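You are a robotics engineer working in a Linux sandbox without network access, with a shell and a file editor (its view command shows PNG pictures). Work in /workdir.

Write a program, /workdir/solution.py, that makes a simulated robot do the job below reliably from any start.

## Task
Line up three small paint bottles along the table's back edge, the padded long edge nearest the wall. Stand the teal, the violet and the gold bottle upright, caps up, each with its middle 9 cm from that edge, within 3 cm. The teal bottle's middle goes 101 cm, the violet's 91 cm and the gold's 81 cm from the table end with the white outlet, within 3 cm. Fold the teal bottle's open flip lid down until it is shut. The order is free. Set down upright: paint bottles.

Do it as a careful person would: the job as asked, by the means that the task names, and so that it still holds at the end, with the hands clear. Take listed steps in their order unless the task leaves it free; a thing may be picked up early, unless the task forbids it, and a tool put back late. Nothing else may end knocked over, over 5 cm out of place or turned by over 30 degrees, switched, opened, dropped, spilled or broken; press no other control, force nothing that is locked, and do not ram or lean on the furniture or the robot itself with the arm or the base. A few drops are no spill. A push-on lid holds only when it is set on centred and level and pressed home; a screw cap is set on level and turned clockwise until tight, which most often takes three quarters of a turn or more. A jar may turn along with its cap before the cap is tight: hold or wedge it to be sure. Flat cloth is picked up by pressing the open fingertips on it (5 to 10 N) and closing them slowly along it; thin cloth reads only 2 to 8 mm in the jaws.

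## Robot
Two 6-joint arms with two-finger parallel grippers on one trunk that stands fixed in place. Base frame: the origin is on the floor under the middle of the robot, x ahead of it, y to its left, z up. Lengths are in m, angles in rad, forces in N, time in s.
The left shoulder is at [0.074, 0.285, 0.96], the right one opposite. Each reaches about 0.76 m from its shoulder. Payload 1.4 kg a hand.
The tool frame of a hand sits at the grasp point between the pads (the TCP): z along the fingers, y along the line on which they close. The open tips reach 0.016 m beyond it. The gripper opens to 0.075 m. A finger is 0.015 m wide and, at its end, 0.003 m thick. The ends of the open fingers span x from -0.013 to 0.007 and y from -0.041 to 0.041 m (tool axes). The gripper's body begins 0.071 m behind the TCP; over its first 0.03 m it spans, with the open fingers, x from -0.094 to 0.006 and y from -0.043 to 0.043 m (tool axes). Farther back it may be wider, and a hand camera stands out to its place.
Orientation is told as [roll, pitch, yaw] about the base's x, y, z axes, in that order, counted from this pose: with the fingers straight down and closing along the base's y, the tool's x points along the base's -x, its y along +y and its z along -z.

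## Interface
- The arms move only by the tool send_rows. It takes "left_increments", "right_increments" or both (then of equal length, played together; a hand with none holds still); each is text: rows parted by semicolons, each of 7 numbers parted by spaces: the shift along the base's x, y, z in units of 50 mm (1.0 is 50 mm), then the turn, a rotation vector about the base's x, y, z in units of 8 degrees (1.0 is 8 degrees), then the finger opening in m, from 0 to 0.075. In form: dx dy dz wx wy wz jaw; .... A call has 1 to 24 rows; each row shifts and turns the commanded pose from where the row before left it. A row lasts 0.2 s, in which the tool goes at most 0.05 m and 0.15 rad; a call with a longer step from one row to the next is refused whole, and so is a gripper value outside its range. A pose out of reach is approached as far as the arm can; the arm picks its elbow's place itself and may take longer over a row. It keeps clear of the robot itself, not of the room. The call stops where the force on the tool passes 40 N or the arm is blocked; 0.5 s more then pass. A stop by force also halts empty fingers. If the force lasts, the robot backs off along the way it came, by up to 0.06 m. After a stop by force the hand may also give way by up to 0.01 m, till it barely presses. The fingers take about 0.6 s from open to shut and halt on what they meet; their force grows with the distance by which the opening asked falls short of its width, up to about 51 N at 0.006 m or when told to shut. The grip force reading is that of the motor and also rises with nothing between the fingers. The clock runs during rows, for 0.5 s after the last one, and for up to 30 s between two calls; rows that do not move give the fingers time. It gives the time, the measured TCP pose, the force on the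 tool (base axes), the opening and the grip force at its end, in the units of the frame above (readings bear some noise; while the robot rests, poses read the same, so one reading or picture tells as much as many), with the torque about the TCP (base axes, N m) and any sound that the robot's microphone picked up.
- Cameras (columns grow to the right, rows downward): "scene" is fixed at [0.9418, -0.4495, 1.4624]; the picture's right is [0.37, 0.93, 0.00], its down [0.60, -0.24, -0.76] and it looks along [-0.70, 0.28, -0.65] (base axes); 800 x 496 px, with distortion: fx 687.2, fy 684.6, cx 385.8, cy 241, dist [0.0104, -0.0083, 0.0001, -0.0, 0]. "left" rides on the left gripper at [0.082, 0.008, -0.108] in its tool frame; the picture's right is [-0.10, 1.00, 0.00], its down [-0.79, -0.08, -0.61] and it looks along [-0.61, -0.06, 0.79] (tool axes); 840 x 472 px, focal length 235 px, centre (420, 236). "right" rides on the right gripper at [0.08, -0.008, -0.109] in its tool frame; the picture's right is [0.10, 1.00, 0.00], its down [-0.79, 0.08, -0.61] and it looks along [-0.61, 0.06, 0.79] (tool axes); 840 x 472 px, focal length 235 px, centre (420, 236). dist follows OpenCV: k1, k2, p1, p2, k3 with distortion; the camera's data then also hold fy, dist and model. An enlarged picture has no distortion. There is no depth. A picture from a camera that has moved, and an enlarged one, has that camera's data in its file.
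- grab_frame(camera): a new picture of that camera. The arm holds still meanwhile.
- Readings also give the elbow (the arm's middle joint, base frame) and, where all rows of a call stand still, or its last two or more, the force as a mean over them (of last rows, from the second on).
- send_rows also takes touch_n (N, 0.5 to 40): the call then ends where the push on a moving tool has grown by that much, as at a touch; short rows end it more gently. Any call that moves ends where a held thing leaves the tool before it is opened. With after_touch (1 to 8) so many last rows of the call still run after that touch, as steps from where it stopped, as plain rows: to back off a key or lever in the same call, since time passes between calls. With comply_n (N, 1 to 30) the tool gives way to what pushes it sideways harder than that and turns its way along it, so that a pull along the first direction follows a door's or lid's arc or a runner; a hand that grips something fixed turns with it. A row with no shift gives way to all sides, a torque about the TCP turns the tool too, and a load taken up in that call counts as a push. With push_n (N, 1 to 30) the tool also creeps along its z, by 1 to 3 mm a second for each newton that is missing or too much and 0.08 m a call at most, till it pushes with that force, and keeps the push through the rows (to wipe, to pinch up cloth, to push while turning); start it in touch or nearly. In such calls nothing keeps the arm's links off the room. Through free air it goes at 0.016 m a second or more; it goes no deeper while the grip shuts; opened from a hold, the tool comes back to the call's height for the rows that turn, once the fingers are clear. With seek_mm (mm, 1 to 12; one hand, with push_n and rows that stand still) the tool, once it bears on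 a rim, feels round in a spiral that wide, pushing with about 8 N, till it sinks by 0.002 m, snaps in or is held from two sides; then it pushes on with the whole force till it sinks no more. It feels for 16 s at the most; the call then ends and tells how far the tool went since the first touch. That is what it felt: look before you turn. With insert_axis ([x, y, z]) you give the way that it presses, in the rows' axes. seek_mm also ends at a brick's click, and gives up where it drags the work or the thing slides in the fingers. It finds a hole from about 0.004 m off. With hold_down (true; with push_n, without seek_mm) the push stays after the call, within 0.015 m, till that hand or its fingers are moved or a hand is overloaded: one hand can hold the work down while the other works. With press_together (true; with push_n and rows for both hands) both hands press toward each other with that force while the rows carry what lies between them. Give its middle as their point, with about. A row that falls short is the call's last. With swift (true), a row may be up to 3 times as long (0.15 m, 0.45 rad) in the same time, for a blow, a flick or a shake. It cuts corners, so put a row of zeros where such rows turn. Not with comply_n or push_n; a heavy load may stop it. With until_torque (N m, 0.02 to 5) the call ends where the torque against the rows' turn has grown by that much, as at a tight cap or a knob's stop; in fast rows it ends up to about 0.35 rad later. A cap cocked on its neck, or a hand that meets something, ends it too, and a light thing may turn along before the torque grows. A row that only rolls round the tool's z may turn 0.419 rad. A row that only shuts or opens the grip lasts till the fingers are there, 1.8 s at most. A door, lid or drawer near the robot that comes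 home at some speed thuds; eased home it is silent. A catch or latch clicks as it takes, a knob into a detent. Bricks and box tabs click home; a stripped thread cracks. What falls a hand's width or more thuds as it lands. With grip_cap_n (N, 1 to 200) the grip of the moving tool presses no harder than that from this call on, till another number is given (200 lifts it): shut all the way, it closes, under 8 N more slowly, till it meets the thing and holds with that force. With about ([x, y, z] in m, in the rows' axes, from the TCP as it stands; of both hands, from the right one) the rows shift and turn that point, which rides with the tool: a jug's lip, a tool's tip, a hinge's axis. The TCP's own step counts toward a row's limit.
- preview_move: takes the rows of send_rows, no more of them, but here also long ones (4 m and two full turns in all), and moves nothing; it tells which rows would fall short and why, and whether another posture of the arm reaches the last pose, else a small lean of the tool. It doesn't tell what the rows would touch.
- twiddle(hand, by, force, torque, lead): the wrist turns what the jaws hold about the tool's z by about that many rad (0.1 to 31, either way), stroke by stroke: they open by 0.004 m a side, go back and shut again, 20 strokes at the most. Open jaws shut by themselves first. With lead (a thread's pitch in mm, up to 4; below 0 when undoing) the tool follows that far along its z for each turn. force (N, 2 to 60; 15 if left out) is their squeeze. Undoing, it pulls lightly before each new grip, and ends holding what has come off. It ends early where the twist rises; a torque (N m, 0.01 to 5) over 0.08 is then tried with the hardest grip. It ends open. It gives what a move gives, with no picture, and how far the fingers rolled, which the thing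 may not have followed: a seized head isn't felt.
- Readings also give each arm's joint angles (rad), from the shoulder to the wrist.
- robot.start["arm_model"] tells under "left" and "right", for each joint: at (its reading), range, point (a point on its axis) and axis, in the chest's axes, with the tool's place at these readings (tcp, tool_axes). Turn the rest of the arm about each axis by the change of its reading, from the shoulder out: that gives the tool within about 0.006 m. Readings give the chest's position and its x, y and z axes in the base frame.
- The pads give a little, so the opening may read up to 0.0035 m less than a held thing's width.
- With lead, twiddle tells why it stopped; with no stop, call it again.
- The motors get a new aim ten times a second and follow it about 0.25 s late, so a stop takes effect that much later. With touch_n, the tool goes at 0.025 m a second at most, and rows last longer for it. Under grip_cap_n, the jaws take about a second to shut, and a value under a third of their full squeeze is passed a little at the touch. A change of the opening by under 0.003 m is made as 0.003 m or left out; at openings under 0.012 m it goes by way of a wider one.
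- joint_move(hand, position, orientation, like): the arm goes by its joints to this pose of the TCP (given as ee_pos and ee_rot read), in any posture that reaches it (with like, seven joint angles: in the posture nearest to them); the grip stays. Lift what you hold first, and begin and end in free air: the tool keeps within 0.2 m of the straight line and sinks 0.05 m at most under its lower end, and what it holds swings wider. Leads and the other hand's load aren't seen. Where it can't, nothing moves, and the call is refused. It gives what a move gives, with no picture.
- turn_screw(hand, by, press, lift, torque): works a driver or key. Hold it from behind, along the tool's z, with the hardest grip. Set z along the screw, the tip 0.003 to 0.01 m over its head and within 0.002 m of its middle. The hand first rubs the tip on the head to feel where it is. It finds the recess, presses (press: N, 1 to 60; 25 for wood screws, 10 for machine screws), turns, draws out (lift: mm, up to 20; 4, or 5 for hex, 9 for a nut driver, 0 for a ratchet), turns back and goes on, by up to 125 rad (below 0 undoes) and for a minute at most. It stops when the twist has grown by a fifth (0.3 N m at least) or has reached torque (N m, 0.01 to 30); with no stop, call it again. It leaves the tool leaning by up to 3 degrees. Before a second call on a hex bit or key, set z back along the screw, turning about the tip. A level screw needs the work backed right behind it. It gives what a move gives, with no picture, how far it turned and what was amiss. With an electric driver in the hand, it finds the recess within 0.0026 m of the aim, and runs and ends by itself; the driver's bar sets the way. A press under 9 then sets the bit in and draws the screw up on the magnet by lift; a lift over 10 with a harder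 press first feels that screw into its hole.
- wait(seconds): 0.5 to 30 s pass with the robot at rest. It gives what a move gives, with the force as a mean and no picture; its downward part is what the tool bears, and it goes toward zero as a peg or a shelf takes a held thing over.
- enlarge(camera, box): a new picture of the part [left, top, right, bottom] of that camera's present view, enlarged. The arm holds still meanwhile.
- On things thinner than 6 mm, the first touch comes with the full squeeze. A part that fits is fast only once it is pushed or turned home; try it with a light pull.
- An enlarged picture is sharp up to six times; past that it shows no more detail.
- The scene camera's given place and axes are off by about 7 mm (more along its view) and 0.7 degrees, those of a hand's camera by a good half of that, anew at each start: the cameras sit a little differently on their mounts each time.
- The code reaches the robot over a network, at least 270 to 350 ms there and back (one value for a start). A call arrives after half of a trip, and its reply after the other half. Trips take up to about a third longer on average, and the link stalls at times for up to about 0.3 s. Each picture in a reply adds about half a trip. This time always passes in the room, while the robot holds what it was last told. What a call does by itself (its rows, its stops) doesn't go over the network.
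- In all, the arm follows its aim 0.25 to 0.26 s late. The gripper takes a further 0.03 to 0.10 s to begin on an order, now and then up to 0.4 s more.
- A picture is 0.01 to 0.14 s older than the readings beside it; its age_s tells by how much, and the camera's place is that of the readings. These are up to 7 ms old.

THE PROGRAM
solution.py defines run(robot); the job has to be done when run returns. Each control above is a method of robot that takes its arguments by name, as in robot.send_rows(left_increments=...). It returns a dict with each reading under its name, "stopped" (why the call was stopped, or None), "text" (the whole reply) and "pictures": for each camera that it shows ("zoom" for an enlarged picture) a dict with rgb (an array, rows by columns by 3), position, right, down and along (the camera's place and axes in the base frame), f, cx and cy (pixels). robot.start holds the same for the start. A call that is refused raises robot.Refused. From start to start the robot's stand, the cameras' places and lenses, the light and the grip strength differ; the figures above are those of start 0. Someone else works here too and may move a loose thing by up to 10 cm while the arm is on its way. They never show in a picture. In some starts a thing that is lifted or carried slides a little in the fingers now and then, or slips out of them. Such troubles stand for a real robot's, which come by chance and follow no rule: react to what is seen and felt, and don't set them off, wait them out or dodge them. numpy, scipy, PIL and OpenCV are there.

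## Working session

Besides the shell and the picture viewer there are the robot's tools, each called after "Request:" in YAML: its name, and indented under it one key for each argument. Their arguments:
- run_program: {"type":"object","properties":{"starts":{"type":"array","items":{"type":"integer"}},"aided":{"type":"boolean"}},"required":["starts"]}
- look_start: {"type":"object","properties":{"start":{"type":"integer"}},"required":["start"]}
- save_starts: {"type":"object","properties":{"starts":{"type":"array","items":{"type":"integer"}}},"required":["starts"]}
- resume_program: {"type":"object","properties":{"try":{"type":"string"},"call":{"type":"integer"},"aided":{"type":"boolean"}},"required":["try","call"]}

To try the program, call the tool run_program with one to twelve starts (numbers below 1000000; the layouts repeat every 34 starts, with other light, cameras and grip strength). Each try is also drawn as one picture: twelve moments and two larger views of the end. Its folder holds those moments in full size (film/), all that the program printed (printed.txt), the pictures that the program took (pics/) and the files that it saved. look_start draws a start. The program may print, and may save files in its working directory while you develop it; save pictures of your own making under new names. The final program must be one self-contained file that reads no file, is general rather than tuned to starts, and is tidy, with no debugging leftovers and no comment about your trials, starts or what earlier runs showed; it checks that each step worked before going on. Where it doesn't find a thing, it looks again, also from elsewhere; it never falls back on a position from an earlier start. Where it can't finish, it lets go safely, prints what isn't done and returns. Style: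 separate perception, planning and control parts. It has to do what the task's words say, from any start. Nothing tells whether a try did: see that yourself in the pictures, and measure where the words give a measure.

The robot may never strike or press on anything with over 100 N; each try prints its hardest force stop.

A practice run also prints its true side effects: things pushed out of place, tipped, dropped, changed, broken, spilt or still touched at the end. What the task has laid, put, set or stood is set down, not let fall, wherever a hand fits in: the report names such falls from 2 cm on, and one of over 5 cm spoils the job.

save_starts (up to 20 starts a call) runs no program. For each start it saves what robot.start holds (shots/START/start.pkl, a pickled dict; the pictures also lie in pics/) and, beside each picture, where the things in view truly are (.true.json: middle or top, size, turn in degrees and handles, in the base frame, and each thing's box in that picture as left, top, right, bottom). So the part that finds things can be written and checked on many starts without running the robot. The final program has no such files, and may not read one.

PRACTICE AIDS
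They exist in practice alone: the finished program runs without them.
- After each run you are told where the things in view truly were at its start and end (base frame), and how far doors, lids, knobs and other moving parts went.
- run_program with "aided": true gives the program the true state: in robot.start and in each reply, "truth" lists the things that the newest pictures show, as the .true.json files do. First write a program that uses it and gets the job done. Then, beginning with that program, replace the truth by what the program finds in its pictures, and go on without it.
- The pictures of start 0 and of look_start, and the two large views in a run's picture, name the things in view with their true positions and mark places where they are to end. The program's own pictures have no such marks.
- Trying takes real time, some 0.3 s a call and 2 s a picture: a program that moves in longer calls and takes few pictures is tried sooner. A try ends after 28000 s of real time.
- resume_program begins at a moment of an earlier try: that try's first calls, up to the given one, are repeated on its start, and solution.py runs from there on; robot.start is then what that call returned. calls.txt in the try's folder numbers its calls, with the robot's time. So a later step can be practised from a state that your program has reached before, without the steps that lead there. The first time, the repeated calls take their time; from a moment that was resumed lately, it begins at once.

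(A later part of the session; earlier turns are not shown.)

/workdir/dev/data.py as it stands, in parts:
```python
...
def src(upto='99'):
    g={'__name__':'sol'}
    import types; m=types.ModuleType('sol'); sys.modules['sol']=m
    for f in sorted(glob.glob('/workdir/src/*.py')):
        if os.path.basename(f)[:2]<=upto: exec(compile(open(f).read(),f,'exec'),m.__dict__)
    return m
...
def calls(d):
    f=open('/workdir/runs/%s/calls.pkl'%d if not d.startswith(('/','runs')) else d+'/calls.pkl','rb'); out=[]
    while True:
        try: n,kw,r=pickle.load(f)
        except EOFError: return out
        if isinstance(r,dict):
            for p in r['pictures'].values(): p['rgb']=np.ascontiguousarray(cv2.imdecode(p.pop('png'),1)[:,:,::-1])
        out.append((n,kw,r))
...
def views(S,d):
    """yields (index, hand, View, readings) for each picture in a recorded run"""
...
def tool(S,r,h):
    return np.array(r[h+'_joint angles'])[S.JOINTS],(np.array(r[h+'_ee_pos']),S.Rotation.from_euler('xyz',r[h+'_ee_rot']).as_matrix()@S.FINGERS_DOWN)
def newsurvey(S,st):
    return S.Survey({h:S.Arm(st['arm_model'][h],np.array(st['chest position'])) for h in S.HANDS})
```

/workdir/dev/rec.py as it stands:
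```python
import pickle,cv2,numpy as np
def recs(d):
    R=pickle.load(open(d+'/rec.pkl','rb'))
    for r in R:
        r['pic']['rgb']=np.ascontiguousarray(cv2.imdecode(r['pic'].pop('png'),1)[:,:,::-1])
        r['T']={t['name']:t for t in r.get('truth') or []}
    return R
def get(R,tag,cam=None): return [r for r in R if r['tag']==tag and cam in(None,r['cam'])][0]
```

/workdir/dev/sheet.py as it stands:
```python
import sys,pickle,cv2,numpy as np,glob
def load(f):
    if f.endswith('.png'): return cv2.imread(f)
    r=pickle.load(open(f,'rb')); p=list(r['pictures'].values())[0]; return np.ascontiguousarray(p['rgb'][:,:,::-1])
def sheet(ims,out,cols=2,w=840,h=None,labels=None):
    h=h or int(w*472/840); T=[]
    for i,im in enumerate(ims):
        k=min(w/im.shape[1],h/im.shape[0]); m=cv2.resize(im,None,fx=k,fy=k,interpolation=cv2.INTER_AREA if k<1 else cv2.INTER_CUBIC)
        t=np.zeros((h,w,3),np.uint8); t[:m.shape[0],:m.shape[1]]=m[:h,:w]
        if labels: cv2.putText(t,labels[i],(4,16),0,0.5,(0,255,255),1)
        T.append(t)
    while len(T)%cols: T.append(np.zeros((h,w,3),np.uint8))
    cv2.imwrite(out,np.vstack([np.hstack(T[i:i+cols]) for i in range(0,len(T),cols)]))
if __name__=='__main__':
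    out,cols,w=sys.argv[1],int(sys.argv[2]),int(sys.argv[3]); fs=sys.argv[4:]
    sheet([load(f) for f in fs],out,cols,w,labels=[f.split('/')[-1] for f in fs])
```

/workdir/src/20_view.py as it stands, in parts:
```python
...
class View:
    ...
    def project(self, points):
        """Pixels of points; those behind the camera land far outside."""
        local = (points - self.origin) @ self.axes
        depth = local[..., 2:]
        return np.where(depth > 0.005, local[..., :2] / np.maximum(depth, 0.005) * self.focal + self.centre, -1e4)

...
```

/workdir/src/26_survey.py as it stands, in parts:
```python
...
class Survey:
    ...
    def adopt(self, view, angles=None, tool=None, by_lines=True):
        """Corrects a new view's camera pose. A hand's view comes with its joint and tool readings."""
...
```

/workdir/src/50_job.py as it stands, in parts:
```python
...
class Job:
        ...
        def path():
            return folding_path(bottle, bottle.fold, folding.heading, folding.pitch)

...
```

```bash
cd /workdir && cat src/40_control.py src/50_job.py
```

```text
# =====================================================================================
# Control
# =====================================================================================

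ROW_SHIFT, ROW_TURN, MOST_ROWS = 0.05, np.radians(8), 24
BRISK, STEADY, GENTLE = 0.03, 0.016, 0.008      # m a row
STIFFNESS = np.array([80.0, 80.0, 80.0, 10.0, 10.0, 10.0])      # N m a rad, of each joint


class Trouble(Exception):
    """A step didn't work as meant."""


class Hand:
    """Moves one hand through true poses: x, y, z, then heading and pitch in degrees."""

    def __init__(self, name, robot, survey, readings):
        self.name, self.robot, self.survey = name, robot, survey
        self.readings = readings        # shared by both hands
        self.jaw = min(self.read("grip_width"), WIDEST)
        self.clicked = False

    def read(self, key):
        return self.readings[f"{self.name}_{key}"]

    @property
    def angles(self):
        return np.array(self.read("joint angles"))[JOINTS]

    @property
    def read_tool(self):
        axes = Rotation.from_euler("xyz", self.read("ee_rot")).as_matrix() @ FINGERS_DOWN
        return np.array(self.read("ee_pos")), axes

    @property
    def true_angles(self):
        return self.angles + self.survey[self.name + " joints"]

    @property
    def pose(self):
        place, axes = self.read_tool
        error = self.survey.tool_error(self.name, self.angles[None])[0]
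        axes = turn(error[3:]) @ axes
        heading = wrap(heading_of(axes[:, 1]) - 90)
        pitch = np.degrees(np.arctan2(-axes[:, 2] @ level(heading), -axes[2, 2]))
        return np.r_[place + error[:3], heading, pitch]

    def send(self, shifts, turns, **options):
        """Plays the steps as rows; says whether they all ran."""
        rows = np.hstack([shifts / ROW_SHIFT, turns / ROW_TURN, np.full((len(shifts), 1), self.jaw)])
        for part in np.array_split(rows, -(-len(rows) // MOST_ROWS)):
            text = ";".join(" ".join(f"{number:.5f}" for number in row) for row in part)
            reply = self.robot.send_rows(**{self.name + "_increments": text}, **options)
            self.readings.update(reply)
            self.clicked |= "click" in str(reply.get("heard"))
            if reply["stopped"]:
                return False
        return True

    def steps_through(self, poses, speed):
        """Steps that take the read pose from where it is through the readings that go with the poses."""
        path = [self.pose]
        path[0][3] = poses[0, 3] + wrap(path[0][3] - poses[0, 3])
        for pose in poses:
            change = pose - path[-1]
            count = max(np.linalg.norm(change[:3]) / speed, np.hypot(*change[3:]) / min(6.5, 400 * speed), 1)
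            path.extend(np.linspace(path[-1], pose, int(np.ceil(count)) + 1)[1:])
        arm, angles, places, orientations = self.survey.true_arm(self.name), self.true_angles[None], [], []
        for pose in path:
            axes = posture(*pose[3:])
            angles, _ = arm.inverse(pose[None, :3], axes[None], angles)
            error = self.survey.tool_error(self.name, angles - self.survey[self.name + " joints"])[0]
            places.append(pose[:3] - error[:3])
            orientations.append(turn(-error[3:]) @ axes)
        place, axes = self.read_tool
        fade = np.clip(1 - np.arange(len(path)) / min(4, len(path) - 1), 0, 1)[:, None]
        places = places + fade * (place - places[0])
        orientations = turn(fade * turn_vector(axes @ orientations[0].T)) @ np.array(orientations)
        turns = turn_vector(orientations[1:] @ orientations[:-1].transpose(0, 2, 1))
        parts = np.int32(np.linalg.norm(turns, axis=1) / 0.14) + 1
        return (np.repeat(steps / parts[:, None], parts, axis=0) for steps in (np.diff(places, axis=0), turns))

    def move(self, poses, speed=BRISK, jaw=None):
        """Goes through the poses; says whether it got to the last one unhindered."""
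        poses = np.atleast_2d(poses)
        self.jaw = self.jaw if jaw is None else jaw
        return self.send(*self.steps_through(poses, speed)) and np.linalg.norm(self.pose[:3] - poses[-1, :3]) < 0.025

    def reach(self, poses, speed=BRISK, jaw=None, within=0.025):
        """Goes through the poses, and makes up for what the soft joints leave of the way to the last."""
        poses = np.atleast_2d(poses)
        done = self.move(poses, speed, jaw)
        for _ in range(2):
            if done and np.linalg.norm(self.pose[:3] - poses[-1, :3]) > within:
                done = self.move(poses[-1], GENTLE)
        if not done:
            raise Trouble(f"the {self.name} hand was stopped on its way")

    def set_jaw(self, jaw):
        self.jaw = jaw
        self.send(np.zeros((3, 3)), np.zeros((3, 3)))

    @property
    def holds_bottle(self):
        return self.jaw == 0 and abs(self.read("grip_width") - (2 * RADIUS - 0.0015)) < 0.0035

    def lower(self, deepest):
        """Lowers the held bottle until the table takes it over: the hand no longer follows. Says whether it did."""
        step, lag = 0.006, 0.0
        for _ in range(int(deepest / step) + 3):
            height = self.read_tool[0][2]
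            if not self.send(np.outer([0.5, 0.5, 0], -step * UP), np.zeros((3, 3))):
                return False
            sunk = height - self.read_tool[0][2]
            lag += step - sunk
            if sunk < 0.4 * step and lag > 0.008:
                return self.send(np.outer([1, 0], (lag - 0.004) * UP), np.zeros((2, 3)))
        return False

    def press(self, hardest):
        """Presses the fingers' end straight down, ever harder, until something clicks.

        The joints are springs: the aim that gives a force lies where the arm would be bent to by it.
        """
        arm, angles = self.survey.arms[self.name], self.angles[None]
        (place,), (axes,), _, _ = arm.forward(angles)
        bend = -UP @ arm.jacobian(angles, (place + axes @ FINGERTIP)[None])[0, :3] / STIFFNESS
        start, aim, trim = self.read_tool[0], (place, axes), np.zeros(3)

        def bear(force, rows):
            nonlocal aim
            (to_place,), (to_axes,), _, _ = arm.forward(angles + force * bend)
            shift, twist = to_place + trim - aim[0], turn_vector(to_axes @ aim[1].T)
            aim, shares = (to_place + trim, to_axes), np.r_[np.full(rows, 1 / rows), 0]
            return self.send(np.outer(shares, shift), np.outer(shares, twist))

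        self.clicked = False
        for force in np.arange(2.0, hardest + 1, 2.0):
            if not bear(force, 2):
                return False
            drift = self.read_tool[0] - start
            trim[:2] -= 0.8 * drift[:2]
            if self.clicked or drift[2] < -0.016 or np.linalg.norm(drift[:2]) > 0.012:
                break
        trim *= 0.5
        for force in np.arange(force - 4, 0, -4.0):
            bear(force, 2)
        trim[:] = 0
        bear(0.0, 3)
        return self.clicked


# =====================================================================================
# The job
# =====================================================================================

ORDER = ("violet", "gold", "teal")      # the middle one while there is room beside it, the open one last
NEAR_ENOUGH = 0.017
MOST_ROUNDS = 22
EASY = 7.0              # the cost up to which a plan is taken without looking for another
HARDEST_PRESS = 30.0

# Poses of the left hand from which its camera sees the table, with z from its top; the right's mirror them.
LOOKOUTS = np.array([[0.25, 0.25, 0.28, 0, -24], [0.27, 0.12, 0.25, 0, -14], [0.24, 0.38, 0.30, -15, -32]])
# The same for the way to the table's end, with x from its back edge.
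TO_THE_END = np.array([[-0.11, 0.45, 0.31, 25, -33], [-0.12, 0.6, 0.29, 35, -30], [-0.12, 0.72, 0.24, 40, -26],
                       [-0.12, 0.78, 0.22, 50, -27]])


class Job:
    """Looks, plans one step, does it and looks again, until nothing is left to do."""

    def __init__(self, robot):
        start = robot.start
        self.survey = Survey({hand: Arm(start["arm_model"][hand], np.array(start["chest position"])) for hand in HANDS})
        readings = dict(start)
        self.hands = {hand: Hand(hand, robot, self.survey, readings) for hand in HANDS}
        self.eyes = Eyes(robot, self.survey, self.hands)
        self.start_pictures = start["pictures"]
        self.planner = None
        self.side = 0           # +1 where the outlet is at the left end, -1 at the right
        self.lid_open = True
        self.fold = None        # of the open lid, when last seen from near by

    def do(self):
        """Does the job, and gives back what is left undone."""
        self.measure_table()
        for _ in range(MOST_ROUNDS):
            self.look_round()
            if not self.undone():
                return []
            try:
                if not self.next_step():
                    break
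            except Trouble as trouble:
                print(f"Trying again: {trouble}.")
            self.withdraw()
        else:
            self.look_round()
        return self.undone()

    # ---- Finding out how things stand ----

    def for_side(self, hand, poses, x=0.0):
        side = 1 if hand == "left" else -1
        return shifted(poses * [1, side, 1, side, 1], np.array([x, 0, self.survey["table"]]))

    def goal(self, colour):
        return np.array([self.survey["edge"] + FROM_EDGE, self.survey["end"] - self.side * FROM_END[colour], self.survey["table"]])

    def measure_table(self):
        """Finds the table's height, its back edge and the end with the outlet."""
        views = [self.eyes.look(camera, picture=self.start_pictures[camera]) for camera in (*HANDS, "scene")]
        for lookout in (None, *LOOKOUTS[1::-1]):
            if lookout is not None:
                for name, hand in self.hands.items():
                    hand.reach(self.for_side(name, lookout), jaw=WIDEST)
                views = [self.eyes.look(hand) for hand in HANDS]
            if sum(self.eyes.note_edge(view) for view in views[:2]) or self.survey.spread("edge") < 0.1:
                self.eyes.find_all(views, self.lid_open)
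        if self.survey.spread("edge") > 0.1:
            raise Trouble("the table's back edge wasn't found")
        for view in views:
            self.eyes.note_fingertips(view)
        if not any(self.find_outlet(hand) for hand in HANDS):
            raise Trouble("the table's end with the outlet wasn't found")

    def find_outlet(self, name):
        """Takes the hand along the table to its end and back, and measures that end if it has the outlet."""
        hand, side = self.hands[name], 1 if name == "left" else -1
        way = self.for_side(name, TO_THE_END, self.survey["edge"])
        hand.reach(way[0])
        finds = []
        for pose in way[1:]:
            hand.reach(pose)
            view = self.eyes.look(name)
            self.eyes.note_edge(view)
            finds.append((view, self.eyes.find_end(view, side)))
        hand.reach(np.vstack([way[-2::-1], self.for_side(name, LOOKOUTS[0])]))
        finds = [(view, find[0]) for view, find in finds if find and find[1]]
        for view, offset in finds:
            if abs(offset - min(offset for _, offset in finds)) < 0.04:
                self.side = side
                self.survey.see_border(view, "end", -side * Y, offset)
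        return self.side != 0

    def look_round(self):
        """Finds the bottles and the clutter, from further lookouts too if a bottle doesn't show."""
        views, bottles = [], {}
        for k, lookout in enumerate(LOOKOUTS):
            for name, hand in self.hands.items() if k else ():
                hand.move(self.for_side(name, lookout))
            views += [self.eyes.look(camera) for camera in (*HANDS, "scene")]
            bottles.update(self.eyes.find_all(views[-3:], self.lid_open))
            if len(bottles) == len(ORDER):
                break
        for name, hand in self.hands.items() if k else ():
            hand.move(self.for_side(name, LOOKOUTS[0]))
        if self.lid_open and OPEN_LID in bottles:
            bottles[OPEN_LID] = self.with_lid(bottles[OPEN_LID], views[-3:])
        views = [self.survey.locate(view) for view in views]
        clutter = Clutter(views, self.survey["table"], self.survey["edge"], bottles.values())
        self.planner = Planner(self.survey, self.hands, clutter, bottles)

    def with_lid(self, bottle, views):
        """The open bottle with the way its lid folds: as last seen, or else, lying, with the heavy lid beneath."""
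        if not bottle.standing:
            return replace(bottle, fold=UP)
        return replace(bottle, fold=self.fold)

    def in_place(self, colour):
        bottle = self.planner.bottles.get(colour)
        return bool(bottle) and bottle.standing and np.linalg.norm((bottle.middle - self.goal(colour))[:2]) < NEAR_ENOUGH

    def undone(self):
        things = [f"the {colour} bottle " + ("doesn't stand in its place" if colour in self.planner.bottles else "wasn't found")
                  for colour in ORDER if not self.in_place(colour)]
        return things + [f"the {OPEN_LID} lid isn't shut"] * self.lid_open

    # ---- Choosing the next step ----

    def next_step(self):
        """Does the next thing that can be done; says whether there was one."""
        planner, plans = self.planner, []
        for bottle in (planner.bottles[c] for c in ORDER if c in planner.bottles and not self.in_place(c)):
            plans.append(planner.stand(bottle, self.goal(bottle.colour)))
            if not bottle.standing and not (plans[-1] and plans[-1].cost < EASY):
                plans[-1] = cheapest(filter(None, [plans[-1], planner.fetch(bottle, self.goal(bottle.colour))]))
            if plans[-1] and plans[-1].cost < 2 * EASY:
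                break
        plan = cheapest(filter(None, plans))
        if not plan and self.lid_open and self.in_place(OPEN_LID):
            bottle = planner.bottles[OPEN_LID]
            folding = min(planner.foldings(bottle), default=None,
                          key=lambda way: way.cost if bottle.fold is None else way.cost_for(bottle.fold))
            if folding and (bottle.fold is None or folding.cost_for(bottle.fold) < UNFIT):
                self.shut_lid(bottle, folding)
                return True
            plan = folding and planner.stand(bottle, self.goal(OPEN_LID))
        if plan:
            self.transfer(plan)
        return bool(plan)

    # ---- Steps ----

    def travel(self, hand, pose, jaw, held=None):
        path, cost = self.planner.route(hand.name, hand.pose, pose, jaw, held)
        if cost >= UNFIT:
            raise Trouble(f"the {hand.name} hand has no clear way")
        hand.reach(path[1:], STEADY if held else BRISK, jaw)

    def grasp(self, hand, bottle, pose):
        """Takes hold of the bottle, aiming anew on the way; gives it back as it lies in the hand."""
        self.travel(hand, backed_off(pose, HOVER), OPEN_JAW)
        try:
            for distance, within in ((HOVER / 2, 0.006), (0.0, 0.002)):
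                seen = self.eyes.sight(hand.name, bottle, by_lines=distance > 0)
                if seen is None:
                    raise Trouble(f"the {bottle.colour} bottle is no longer where it was")
                swing = 0.0 if bottle.standing else wrap(heading_of(seen.axis) - heading_of(bottle.axis))
                bottle, pose = seen, grip_pose(seen, pose[3] + swing, pose[4])
                hand.reach(backed_off(pose, distance), STEADY if distance else GENTLE, within=within)
            self.survey.forget(bottle.colour)
            hand.set_jaw(0.0)
            held = hand.holds_bottle and self.eyes.sight_held(hand.name, bottle, upright=False)
            if not held or not is_like(held, bottle, 0.015, 15):
                raise Trouble(f"the {bottle.colour} bottle wasn't gripped well")
        except Trouble:
            self.let_go(hand)
            raise
        return held

    def let_go(self, hand):
        hand.set_jaw(OPEN_JAW)
        pose = hand.pose
        distance = np.clip(self.survey["table"] + 0.16 - pose[2], 0.02, HOVER)
        hand.move(backed_off(pose, distance), STEADY)

    def transfer(self, plan):
        hand, outcome = self.hands[plan.hand], plan.outcome
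        bottle = self.grasp(hand, plan.bottle, plan.grasp)
        taken = hand.pose
        try:
            hand.reach(shifted(taken, LIFT * UP), GENTLE)
            self.travel(hand, shifted(plan.release, LIFT * UP), 0.0, carried(bottle, taken, hand.pose))
            held = self.poise(hand, carried(bottle, taken, hand.pose), outcome)
            if not hand.lower(LIFT + 0.025):
                raise Trouble(f"the {bottle.colour} bottle didn't come to rest on the table")
            self.planner.bottles[bottle.colour] = outcome
            if bottle.lid_open:
                self.fold = held.fold
        except Trouble:
            self.put_back(hand, bottle, taken)
            raise
        finally:
            self.let_go(hand)

    def poise(self, hand, bottle, outcome):
        """Brings the held bottle over its place, upright if it is to stand, however it has slid in the fingers."""
        spot = np.r_[outcome.middle[:2], self.survey["table"]]
        for _ in range(4):
            colour, bottle = bottle.colour, hand.holds_bottle and self.eyes.sight_held(hand.name, bottle, outcome.standing)
            if not bottle:
                raise Trouble(f"the {colour} bottle has slipped")
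            pose = hand.pose
            lean = np.degrees(np.arcsin(bottle.axis @ level(pose[3]))) if outcome.standing else 0.0
            release = release_pose(bottle, pose, spot, pose[3], pose[4] - lean)
            if self.planner.judge(hand.name, release[None, None], OPEN_JAW, self.planner.obstacles(hand.name, colour))[0] >= UNFIT:
                raise Trouble(f"the {colour} bottle has slid too far in the fingers")
            hand.reach(shifted(release, LIFT * UP), GENTLE)
            bottle = carried(bottle, pose, hand.pose)
            if abs(lean) < 4:
                break
        return bottle

    def put_back(self, hand, bottle, taken):
        """Sets a bottle that is still held back down where it was taken."""
        if hand.holds_bottle:
            pose = hand.pose
            hand.move(self.planner.route(hand.name, pose, shifted(taken, LIFT * UP), 0.0, carried(bottle, taken, pose))[0], STEADY)
            hand.lower(LIFT + 0.025)

    def shut_lid(self, bottle, folding):
        """One hand holds the bottle where it stands; the other folds the lid down and presses it home."""
        holder, presser = self.hands[folding.holder], self.hands[folding.presser]
        bottle = self.grasp(holder, bottle, folding.hold)
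        try:
            self.fold = bottle.fold
            if bottle.fold is None:
                bottle = replace(bottle, fold=level(folding.heading))
            if folding.cost_for(bottle.fold) >= UNFIT:
                raise Trouble("the lid's hinge faces another way")
            clicked = self.fold_and_press(presser, bottle, folding)
            seen = self.eyes.sight_held(holder.name, bottle, upright=False)
            if not clicked or (seen and seen.fold is not None):
                raise Trouble("the lid didn't snap shut")
            self.lid_open = False
        finally:
            self.withdraw([presser.name])
            self.let_go(holder)

    def fold_and_press(self, hand, bottle, folding):
        def path():
            return folding_path(bottle, bottle.fold, folding.heading, folding.pitch)

        self.travel(hand, path()[0], PRESSING_JAW)
        try:
            hand.reach(path()[1] + [0, 0, 0.012, 0, 0], STEADY)
            for legs in (slice(1, 4), slice(3, 5)):
                bottle = self.eyes.sight_from_side(hand.name, bottle)
                if bottle is None:
                    raise Trouble("the held bottle doesn't show from the side")
                hand.reach(path()[legs], GENTLE / 2)
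            return hand.press(HARDEST_PRESS)
        finally:
            pose = hand.pose
            back = -level(pose[3])
            hand.move([shifted(pose, 0.012 * UP), shifted(pose, 0.07 * back + 0.02 * UP), shifted(pose, 0.09 * back + 0.09 * UP)], STEADY)

    def withdraw(self, names=HANDS):
        """Takes the hands back to their lookouts by the clearest way."""
        for name in names:
            hand, lookout = self.hands[name], self.for_side(name, LOOKOUTS[0])
            for _ in range(2):
                if np.linalg.norm(hand.pose[:3] - lookout[:3]) > 0.03:
                    hand.move(self.planner.route(name, hand.pose, lookout, hand.jaw)[0][1:])


def run(robot):
    try:
        undone = Job(robot).do()
    except Trouble as trouble:
        undone = [f"all of it, since {trouble}"]
    print("Not done: " + "; ".join(undone) + "." if undone else "Done: the three bottles stand in line, and the lid is shut.")
```

```bash
cd /workdir && cat dev/data.py dev/hook.py dev/e7.py; echo ------; cat /tmp/t1.py; echo -----; cat /tmp/t2.py
```

```text
"""dev: cached views with truth"""
import sys,os,pickle,json,glob,numpy as np,cv2
sys.path.insert(0,'/workdir/dev')
from rec import recs
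from sheet import sheet
np.set_printoptions(precision=3,suppress=True,linewidth=200)
def src(upto='99'):
    g={'__name__':'sol'}
    import types; m=types.ModuleType('sol'); sys.modules['sol']=m
    for f in sorted(glob.glob('/workdir/src/*.py')):
        if os.path.basename(f)[:2]<=upto: exec(compile(open(f).read(),f,'exec'),m.__dict__)
    return m
def truth_axis(T,n):
    if n+' paint bottle' not in T: return None
    t=T[n+' paint bottle']; c=np.array(t['centre'])
    if n+' bottle cap' not in T: return None
    d=np.array(T[n+' bottle cap']['centre'])-c
    if not 0.04<np.linalg.norm(d)<0.047: return None
    if t['tilt']>=88 and abs(c[2]-0.7785)<0.002:
        y=np.radians(t['yaw']+90); e=np.array([np.cos(y),np.sin(y),0])
        if e@d>0.043: d=e
    if t['tilt']==0: d=np.array([0,0,1.])
    return c,d/np.linalg.norm(d)
def old():
    out=[]
    for s in (0,2,4,5,6,7):
        T={}
        for r in recs('/workdir/runs/008_start%d'%s):
            T={**T,**r['T']}; out.append(dict(start=s,tag=r['tag'],cam=r['cam'],pic=r['pic'],st=r['st'],T=r['T'],TT=T))
    return out
def shots():
    out=[]
    for s in range(34):
        st=pickle.load(open('/workdir/shots/%d/start.pkl'%s,'rb')); TT={}; o=[]
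        for c in ('scene','left','right'):
            T=json.load(open('/workdir/shots/%d/pics/000_%s.true.json'%(s,c))); T=T if isinstance(T,list) else T['things']
            T={t['name']:t for t in T}; TT.update(T); o.append(dict(start=s,tag='start',cam=c,pic=st['pictures'][c],st=st,T=T,TT=TT))
        out+=o
    return out
def draw_bottle(S,v,im,c,ax,k=1,o=(0,0),col=(0,0,255),top=0.103):
    e1=S.unit(np.cross(ax,[0.3,0.2,0.9])); e2=np.cross(ax,e1); t=np.linspace(0,2*np.pi,40)
    for h,r in((0.0,.0155),(S.LABEL_SPAN[0],.0165),(S.LABEL_SPAN[1],.0165),(S.SHOULDER,.0165),(.084,.013),(top,.013)):
        P=c+ax*(h-.048)+r*(np.cos(t)[:,None]*e1+np.sin(t)[:,None]*e2)
        vis=(((v.origin-P)*(P-c-ax*(h-.048))).sum(1)>0)|(h==top and (v.origin-c)@ax>top-.048)
        uv=(v.project(P)+.5-o)*k-.5
        for i in range(39):
            if vis[i]: cv2.line(im,tuple(np.int32(uv[i]*16)),tuple(np.int32(uv[i+1]*16)),col,1,cv2.LINE_AA,4)
def crop(S,v,im,c,ax,size=300,pad=1.3,**kw):
    uv=v.project(np.array([c-.05*ax,c+.058*ax])); m=uv.mean(0); r=max(np.abs(uv-m).max(),0.03*v.focal[0]/np.linalg.norm(c-v.origin))*pad+4
    k=size/(2*r); o=m+.5-r
    out=cv2.warpAffine(im,np.array([[k,0,(.5-o[0])*k-.5],[0,k,(.5-o[1])*k-.5]]),(size,size),flags=cv2.INTER_LINEAR)
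    draw_bottle(S,v,out,c,ax,k,o,**kw); return out
def calls(d):
    f=open('/workdir/runs/%s/calls.pkl'%d if not d.startswith(('/','runs')) else d+'/calls.pkl','rb'); out=[]
    while True:
        try: n,kw,r=pickle.load(f)
        except EOFError: return out
        if isinstance(r,dict):
            for p in r['pictures'].values(): p['rgb']=np.ascontiguousarray(cv2.imdecode(p.pop('png'),1)[:,:,::-1])
        out.append((n,kw,r))
class End(BaseException): pass
class Replay:
    class Refused(Exception): pass
    def __init__(s,d): s.C=calls(d); s.start=s.C[0][2]; s.n=0; s.truth={t['name']:t for t in s.start.get('truth') or []}
    def __getattr__(s,name):
        def call(**kw):
            s.n+=1
            if s.n>=len(s.C): raise End('end of record')
            n,k,r=s.C[s.n]
            if n!=name or set(k)-{'touch_n'}!=set(kw)-{'touch_n'} or k.get('camera')!=kw.get('camera'): raise End('diverged at %d: %s %s vs %s %s'%(s.n,n,list(k),name,list(kw)))
            if isinstance(r,str): raise s.Refused(r)
            s.truth.update({t['name']:t for t in r.get('truth') or []})
            return r
        return call
def views(S,d):
    """yields (index, hand, View, readings) for each picture in a recorded run"""
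    C=calls(d); last=C[0][2]
    for i,(n,kw,r) in enumerate(C):
        if not isinstance(r,dict): continue
        if 'left_ee_pos' in r: last=r
        for c,p in r['pictures'].items():
            cam=kw.get('camera',c)
            yield i,cam,S.View(p,None if cam=='scene' else cam),last,{t['name']:t for t in r.get('truth') or []}
def tool(S,r,h):
    return np.array(r[h+'_joint angles'])[S.JOINTS],(np.array(r[h+'_ee_pos']),S.Rotation.from_euler('xyz',r[h+'_ee_rot']).as_matrix()@S.FINGERS_DOWN)
def newsurvey(S,st):
    return S.Survey({h:S.Arm(st['arm_model'][h],np.array(st['chest position'])) for h in S.HANDS})


# ---- dev only ----
import pickle as _pk, sys as _sys, traceback as _tb
class _Rec:
    def __init__(s, robot):
        s.r = robot; s.start = robot.start; s.Refused = robot.Refused; s.f = open('calls.pkl', 'wb'); s.n = 0; s.truth = {}
        s.save('start', {}, robot.start)
    def save(s, name, kw, r):
        r = dict(r); P = {}
        for c, p in (r.get('pictures') or {}).items():
            p = dict(p); p['png'] = cv2.imencode('.png', p.pop('rgb')[:, :, ::-1])[1]; P[c] = p
        r['pictures'] = P; _pk.dump((name, kw, r), s.f); s.f.flush()
        s.truth.update({t['name']: t for t in r.get('truth') or []})
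    def __getattr__(s, name):
        def call(**kw):
            s.n += 1
            try: r = getattr(s.r, name)(**kw)
            except s.Refused as e:
                print('#%d REFUSED' % s.n, name, e); _pk.dump((name, kw, str(e)), s.f); raise
            s.save(name, kw, r)
            if r.get('stopped') or r.get('heard'): print('#%d' % s.n, name, 'stopped:', r.get('stopped'), 'heard:', r.get('heard'))
            return r
        return call
_run = run
def run(robot):
    global REC
    so = _sys.stdout; _sys.stdout = open('log.txt', 'w', buffering=1)
    np.set_printoptions(precision=3, suppress=True, linewidth=200)
    try:
        REC = _Rec(robot); _run(REC)
    except Exception:
        print(_tb.format_exc()); so.write('EXC ' + _tb.format_exc()[-300:])
    finally: _sys.stdout = so
def run(robot):
    st=robot.start; arms={h:Arm(st['arm_model'][h],np.array(st['chest position'])) for h in HANDS}
    sv=Survey(arms); H={h:Hand(h,robot,sv) for h in HANDS}
    def look(h): return sv.adopt(View(robot.grab_frame(camera=h)['pictures'][h],h),H[h].angles,H[h].read_tool)
    E=[]
    for h in HANDS:
        v=sv.adopt(View(st['pictures'][h],h),H[h].angles,H[h].read_tool)
        b=table_border(v,0.76,X,np.arange(0.1,0.5,0.001),v.origin[1]+np.arange(-0.3,0.3,0.004))
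        if b: E.append(b[0])
    e=np.mean(E); print(e,E)
    def go(h,*P):
        ok=H[h].move(np.array(P,float)); print(h,P[-1],ok,H[h].pose,H[h].angles); look(h)
    go('right',(0.26,-0.12,1.0,0,-14)); go('right',(0.28,-0.3,1.08,0,-28))
    go('left',(0.26,0.1,1.06,0,-30)); go('left',(0.24,0.28,1.05,0,-25))
    robot.grab_frame(camera='scene')
    sweep=np.array([(e-0.11,0.45,1.07,25,-33),(e-0.12,0.6,1.05,35,-30),(e-0.12,0.72,1.0,40,-26),(e-0.12,0.78,0.98,50,-27)])
    for p in sweep: go('left',p)
    H['left'].move(np.vstack([sweep[-2::-1],(0.24,0.28,1.05,0,-25)]))
    m=np.array([1,-1,1,-1,1])
    go('right',(0.24,-0.33,1.07,0,-27),sweep[0]*m)
    for p in sweep[1:]: go('right',p*m)
------
import os; os.environ['OMP_NUM_THREADS']='1'
import sys,time; sys.path.insert(0,'/workdir/dev')
from data import *
S=src('50')
def job(d):
    out=[]; P=lambda *a: out.append(' '.join(str(x) for x in a))
    C=calls(d); st=C[0][2]
    class R: start=st
    J=S.Job(R); sv=J.survey; E=J.eyes; rd=J.hands['left'].readings; TT={}
    for n,kw,r in C: TT.update({t['name']:t for t in r.get('truth') or []})
    t=TT['padded table back']['top']; ex,ey=t[0]-.075,t[1]+.91
    def rep(tag): P(d,tag,'table %.1f edge %.1f end %.1f'%((sv['table']-.762)*1e3,(sv['edge']-ex)*1e3,(sv['end']-ey)*1e3),[((sv[c]-TT[c+' paint bottle']['centre'][:2])*1e3).round(0) for c in S.FROM_END])
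    V=[E.look(c,picture=st['pictures'][c]) for c in ('left','right','scene')]
    P([E.note_edge(v) for v in V[:2]]); B=E.find_all(V,True); rep('start'); W={}
    for i,(n,kw,r) in enumerate(C):
        if n=='send_rows': rd.update(r)
        if n!='grab_frame': continue
        c=kw['camera']; v=E.look(c,picture=r['pictures'][c]); W[i]=v
        ok=E.note_edge(v) if c!='scene' else None
        if i<=9: B=E.find_all([v],True); P('  ',i,c,ok,{k:round(b.likeness,2) for k,b in B.items()})
        if i==9:
            rep('look'); m0=[sv[h+' mount'] for h in S.HANDS]; E.note_fingertips(W[4]); E.note_fingertips(W[8]); P('mount',[((sv[h+' mount']-m)*1e3).round(1) for h,m in zip(S.HANDS,m0)],[round(sv.spread(h+' mount')*1e3,1) for h in S.HANDS]); rep('tips')
            B=E.find_all([W[4],W[8],W[9]],True)
            Cl=S.Clutter([sv.locate(W[k]) for k in(4,8,9)],sv['table'],sv['edge'],B.values())
        if i>11:
            f=E.find_end(v,1 if c=='left' else -1); P('  ',i,c,ok,f and (round((-f[0]-(ey if c=='left' else 1.82-ey))*1e3),f[1]))
            if f and f[1] and c=='left': sv.see_border(v,'end',-S.Y,f[0])
        if i==18: pass
    rep('end'); P([np.degrees(sv[h+' joints']).round(1) for h in S.HANDS])
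    rd.update({k:x for k,x in C[7][2].items()}); J.side=1
    pickle.dump(dict(st=st,rd={k:x for k,x in rd.items() if k!='pictures'},state=sv.state,doubt=sv.doubt,corner=Cl.corner,dist=Cl.distances,B={k:b.__dict__ for k,b in B.items()}),open('/tmp/world_%s.pkl'%d,'wb'))
    return '\n'.join(out)
from multiprocessing import Pool
with Pool(2) as P: print('\n'.join(P.map(job,['012_start0','012_start1','012_start5','012_start12'])))
-----
import os; os.environ['OMP_NUM_THREADS']='1'
import sys,time; sys.path.insert(0,'/workdir/dev')
from data import *
S=src('50'); S.PAINT_HUE['berry']=328.
def job(d):
    out=[]; P=lambda *a: out.append(' '.join(str(x) for x in a)); TT={}
    C=calls(d)
    for n,kw,r in C: TT.update({t['name']:t for t in r.get('truth') or []})
    t=TT['padded table back']['top']; ex,ey=t[0]-.075,t[1]+.91
    W=pickle.load(open('/tmp/world_%s.pkl'%d,'rb'))
    for i,c,v,r,T in views(S,d):
        if c!='left' or i>17: continue
        sv=newsurvey(S,W['st']); sv.state=W['state'].copy(); sv.doubt=W['doubt'].copy()
        ra=v.axes.copy(); sv.adopt(v,*tool(S,r,c)); line='%s %2d rot %s corr %s '%(d,i,np.degrees(S.turn_vector(v.axes@ra.T)).round(1),((v.origin-v.read_origin)*1e3).round(0))
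        for col in('gold','berry'):
            m=np.array(TT[col+' paint bottle']['centre']); ax=S.UP if col=='berry' else S.level(182)
            px=v.project(m)
            if not(30<px[0]<810 and 20<px[1]<200): continue
            b=S.fit_bottle(v,S.evidence(v,col),S.Bottle(col,m,ax),.012*np.eye(3),[]); b=S.fit_bottle(v,S.evidence(v,col),b,.004*np.eye(3),[])
            line+=' %s %s L%.2f'%(col,((b.middle-m)*1e3).round(0),b.likeness)
        e=S.table_border(v,.762,S.X,ex+np.arange(-.05,.05,.001),v.origin[1]+np.arange(-.3,.3,.004))
        f=S.table_border(v,.762,-S.Y,-ey+np.arange(-.06,.06,.001),ex+np.arange(0,.4,.004))
        line+=' edge %s end %s slant %.2f'%(e and round((e[0]-ex)*1e3),f and (round((-f[0]-ey)*1e3),round(float(f[1]),2)),(ey-v.origin[1])/(v.origin[2]-.762))
        P(line)
    return '\n'.join(out)
from multiprocessing import Pool
with Pool(2) as P: print('\n'.join(P.map(job,['012_start0','012_start1','012_start5','012_start12'])))
```

View /workdir/start0/pics/000_scene.png

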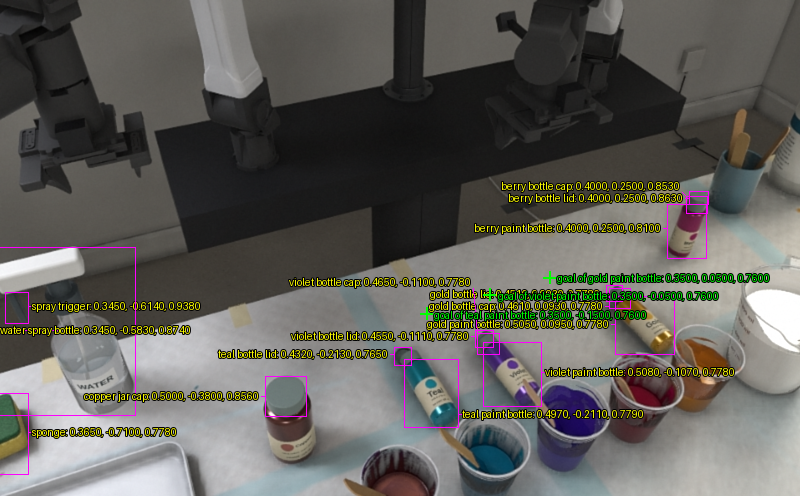

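```bash
cd /workdir && python /tmp/t2.py && cat > /tmp/t3.py <<'E'
import os; os.environ['OMP_NUM_THREADS']='1'
import sys,time; sys.path.insert(0,'/workdir/dev')
from data import *
S=src('50')
ims=[]
d='012_start5'
C=calls(d); TT={}
for n,kw,r in C: TT.update({t['name']:t for t in r.get('truth') or []})
t=TT['padded table back']['top']; ex,ey=t[0]-.075,t[1]+.91
W=pickle.load(open('/tmp/world_%s.pkl'%d,'rb'))
for i,c,v,r,T in views(S,d):
    if i not in (11,13,15,17,24,26): continue
    sv=newsurvey(S,W['st']); sv.state=W['state'].copy(); sv.doubt=W['doubt'].copy()
    sv.adopt(v,*tool(S,r,c)); im=v.rgb[:,:,::-1].copy()
    for P in ([[ex,ey-1.82,.762],[ex,ey,.762]],[[ex,ey,.762],[ex+.7,ey,.762]],[[ex,ey-1.82,.762],[ex+.7,ey-1.82,.762]]):
        for p in v.project(np.linspace(*np.array(P),80)):
            if p[0]>0: cv2.circle(im,tuple(np.int32(p.round())),1,(0,0,255),-1)
    cv2.polylines(im,[np.int32(S.OWN_GRIPPER*v.focal+v.centre)],True,(0,255,0))
    ims.append(im)
cv2.imwrite('/workdir/my/a.png',np.vstack([np.hstack(ims[k:k+2]) for k in (0,2,4)]))
E
python /tmp/t3.py
```

```text
012_start0  0 rot [ 1.4 -0.9  0.6] corr [6. 1. 3.]  edge -1 end None slant 2.74
012_start0  6 rot [ 1.  -0.8  0.9] corr [4. 2. 7.]  gold [ 5.  0. -4.] L0.49 berry [ 7.  5. -6.] L0.36 edge None end None slant 2.10
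012_start0  8 rot [ 0.6 -0.1  0.7] corr [4. 1. 7.]  gold [ 5. -3. -3.] L0.48 berry [ 8. -2. -6.] L0.47 edge -1 end (5, 0.13) slant 1.60
012_start0 11 rot [-1.1  0.1  0.7] corr [3. 1. 8.]  gold [ 6. -7. -3.] L0.52 berry [ 8. -5. -2.] L0.46 edge 1 end (7, 0.16) slant 1.27
012_start0 13 rot [-1.3 -0.1  0.7] corr [4. 2. 8.]  berry [ 8. -8. -1.] L0.36 edge 1 end (5, 0.17) slant 0.93
012_start0 15 rot [-1.4 -0.2  0.6] corr [5. 2. 7.]  edge 3 end (4, 0.08) slant 0.68
012_start0 17 rot [-1.4 -0.3  0.6] corr [5. 3. 7.]  edge 3 end (3, 0.12) slant 0.57
012_start1  0 rot [ 2.4  2.3 -2.5] corr [1. 6. 2.]  edge -12 end None slant 2.60
012_start1  6 rot [ 4.6  1.2 -2.1] corr [ 2. 10.  2.]  gold [ 2.  2. -4.] L0.51 berry [ 3.  8. -7.] L0.42 edge -7 end None slant 2.26
012_start1  8 rot [ 1.9  3.  -2.2] corr [-1.  5.  4.]  gold [ 2. -0. -5.] L0.51 berry [ 2.  3. -5.] L0.51 edge -7 end (10, 0.09) slant 1.77
012_start1 11 rot [-2.3  2.1 -2. ] corr [ 1. -2.  3.]  gold [2. 1. 1.] L0.54 berry [ 6.  3. -2.] L0.48 edge -3 end (29, 0.06) slant 1.46
012_start1 13 rot [-3.2  1.5 -2. ] corr [ 3. -1.  2.]  berry [ 1.  5. -1.] L0.44 edge -6 end (20, 0.09) slant 1.10
012_start1 15 rot [-3.7  1.2 -2.2] corr [ 3. -1.  1.]  edge -6 end None slant 0.86
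012_start1 17 rot [-3.9  1.1 -2.4] corr [ 2. -1.  0.]  edge -7 end (15, 0.06) slant 0.76
012_start5  0 rot [ 5.2  1.5 -2.9] corr [ 5. 11.  5.]  edge -9 end (1, 0.07) slant 2.22
012_start5  6 rot [ 6.7  0.7 -1.6] corr [ 3. 15.  5.]  gold [ 3.  2. -4.] L0.51 berry [ 1.  6. -2.] L0.44 edge None end (14, 0.05) slant 2.20
012_start5  8 rot [ 4.1  3.8 -1.7] corr [-2.  9. 10.]  gold [ 2.  1. -1.] L0.51 berry [ 3.  4. -0.] L0.51 edge -3 end (16, 0.09) slant 1.73
012_start5 11 rot [-2.4  3.4 -1.3] corr [-2. -3. 11.]  gold [4. 8. 3.] L0.55 berry [ 6. 10.  2.] L0.48 edge 0 end (39, 0.06) slant 1.43
012_start5 13 rot [-3.6  3.1 -1.4] corr [-0. -2.  9.]  berry [ 3. 12.  1.] L0.43 edge -3 end (27, 0.08) slant 1.10
012_start5 15 rot [-4.1  3.  -1.7] corr [ 1. -2.  8.]  edge -4 end (21, 0.05) slant 0.84
012_start5 17 rot [-4.2  3.  -1.6] corr [-0. -2.  7.]  edge -5 end (23, 0.07) slant 0.75
012_start12  0 rot [ 2.  -2.  -4.4] corr [ 2.  9. -7.]  edge -2 end None slant 2.76
012_start12  6 rot [ 3.7 -2.  -3.2] corr [ 5. 10. -5.]  gold [ 7.  4. -6.] L0.52 berry [ 7.  8. -6.] L0.38 edge None end None slant 2.15
012_start12  8 rot [ 3.5 -0.7 -3.2] corr [ 4. 11. -2.]  gold [ 6.  0. -4.] L0.48 berry [ 8.  3. -5.] L0.47 edge 0 end (7, 0.12) slant 1.63
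012_start12 11 rot [ 1.5  1.8 -2.9] corr [-3. 11. -0.]  gold [ 8. -2. -1.] L0.52 berry [12. -1. -3.] L0.46 edge 3 end (13, 0.15) slant 1.30
012_start12 13 rot [ 0.7  2.  -3.1] corr [-4. 11. -2.]  berry [ 9. -2.  0.] L0.42 edge 3 end (9, 0.14) slant 0.95
012_start12 15 rot [ 0.2  1.9 -3.4] corr [-4. 10. -3.]  edge 4 end (9, 0.07) slant 0.69
012_start12 17 rot [-0.1  2.1 -3.4] corr [-5.  9. -4.]  edge 4 end (8, 0.08) slant 0.59
```

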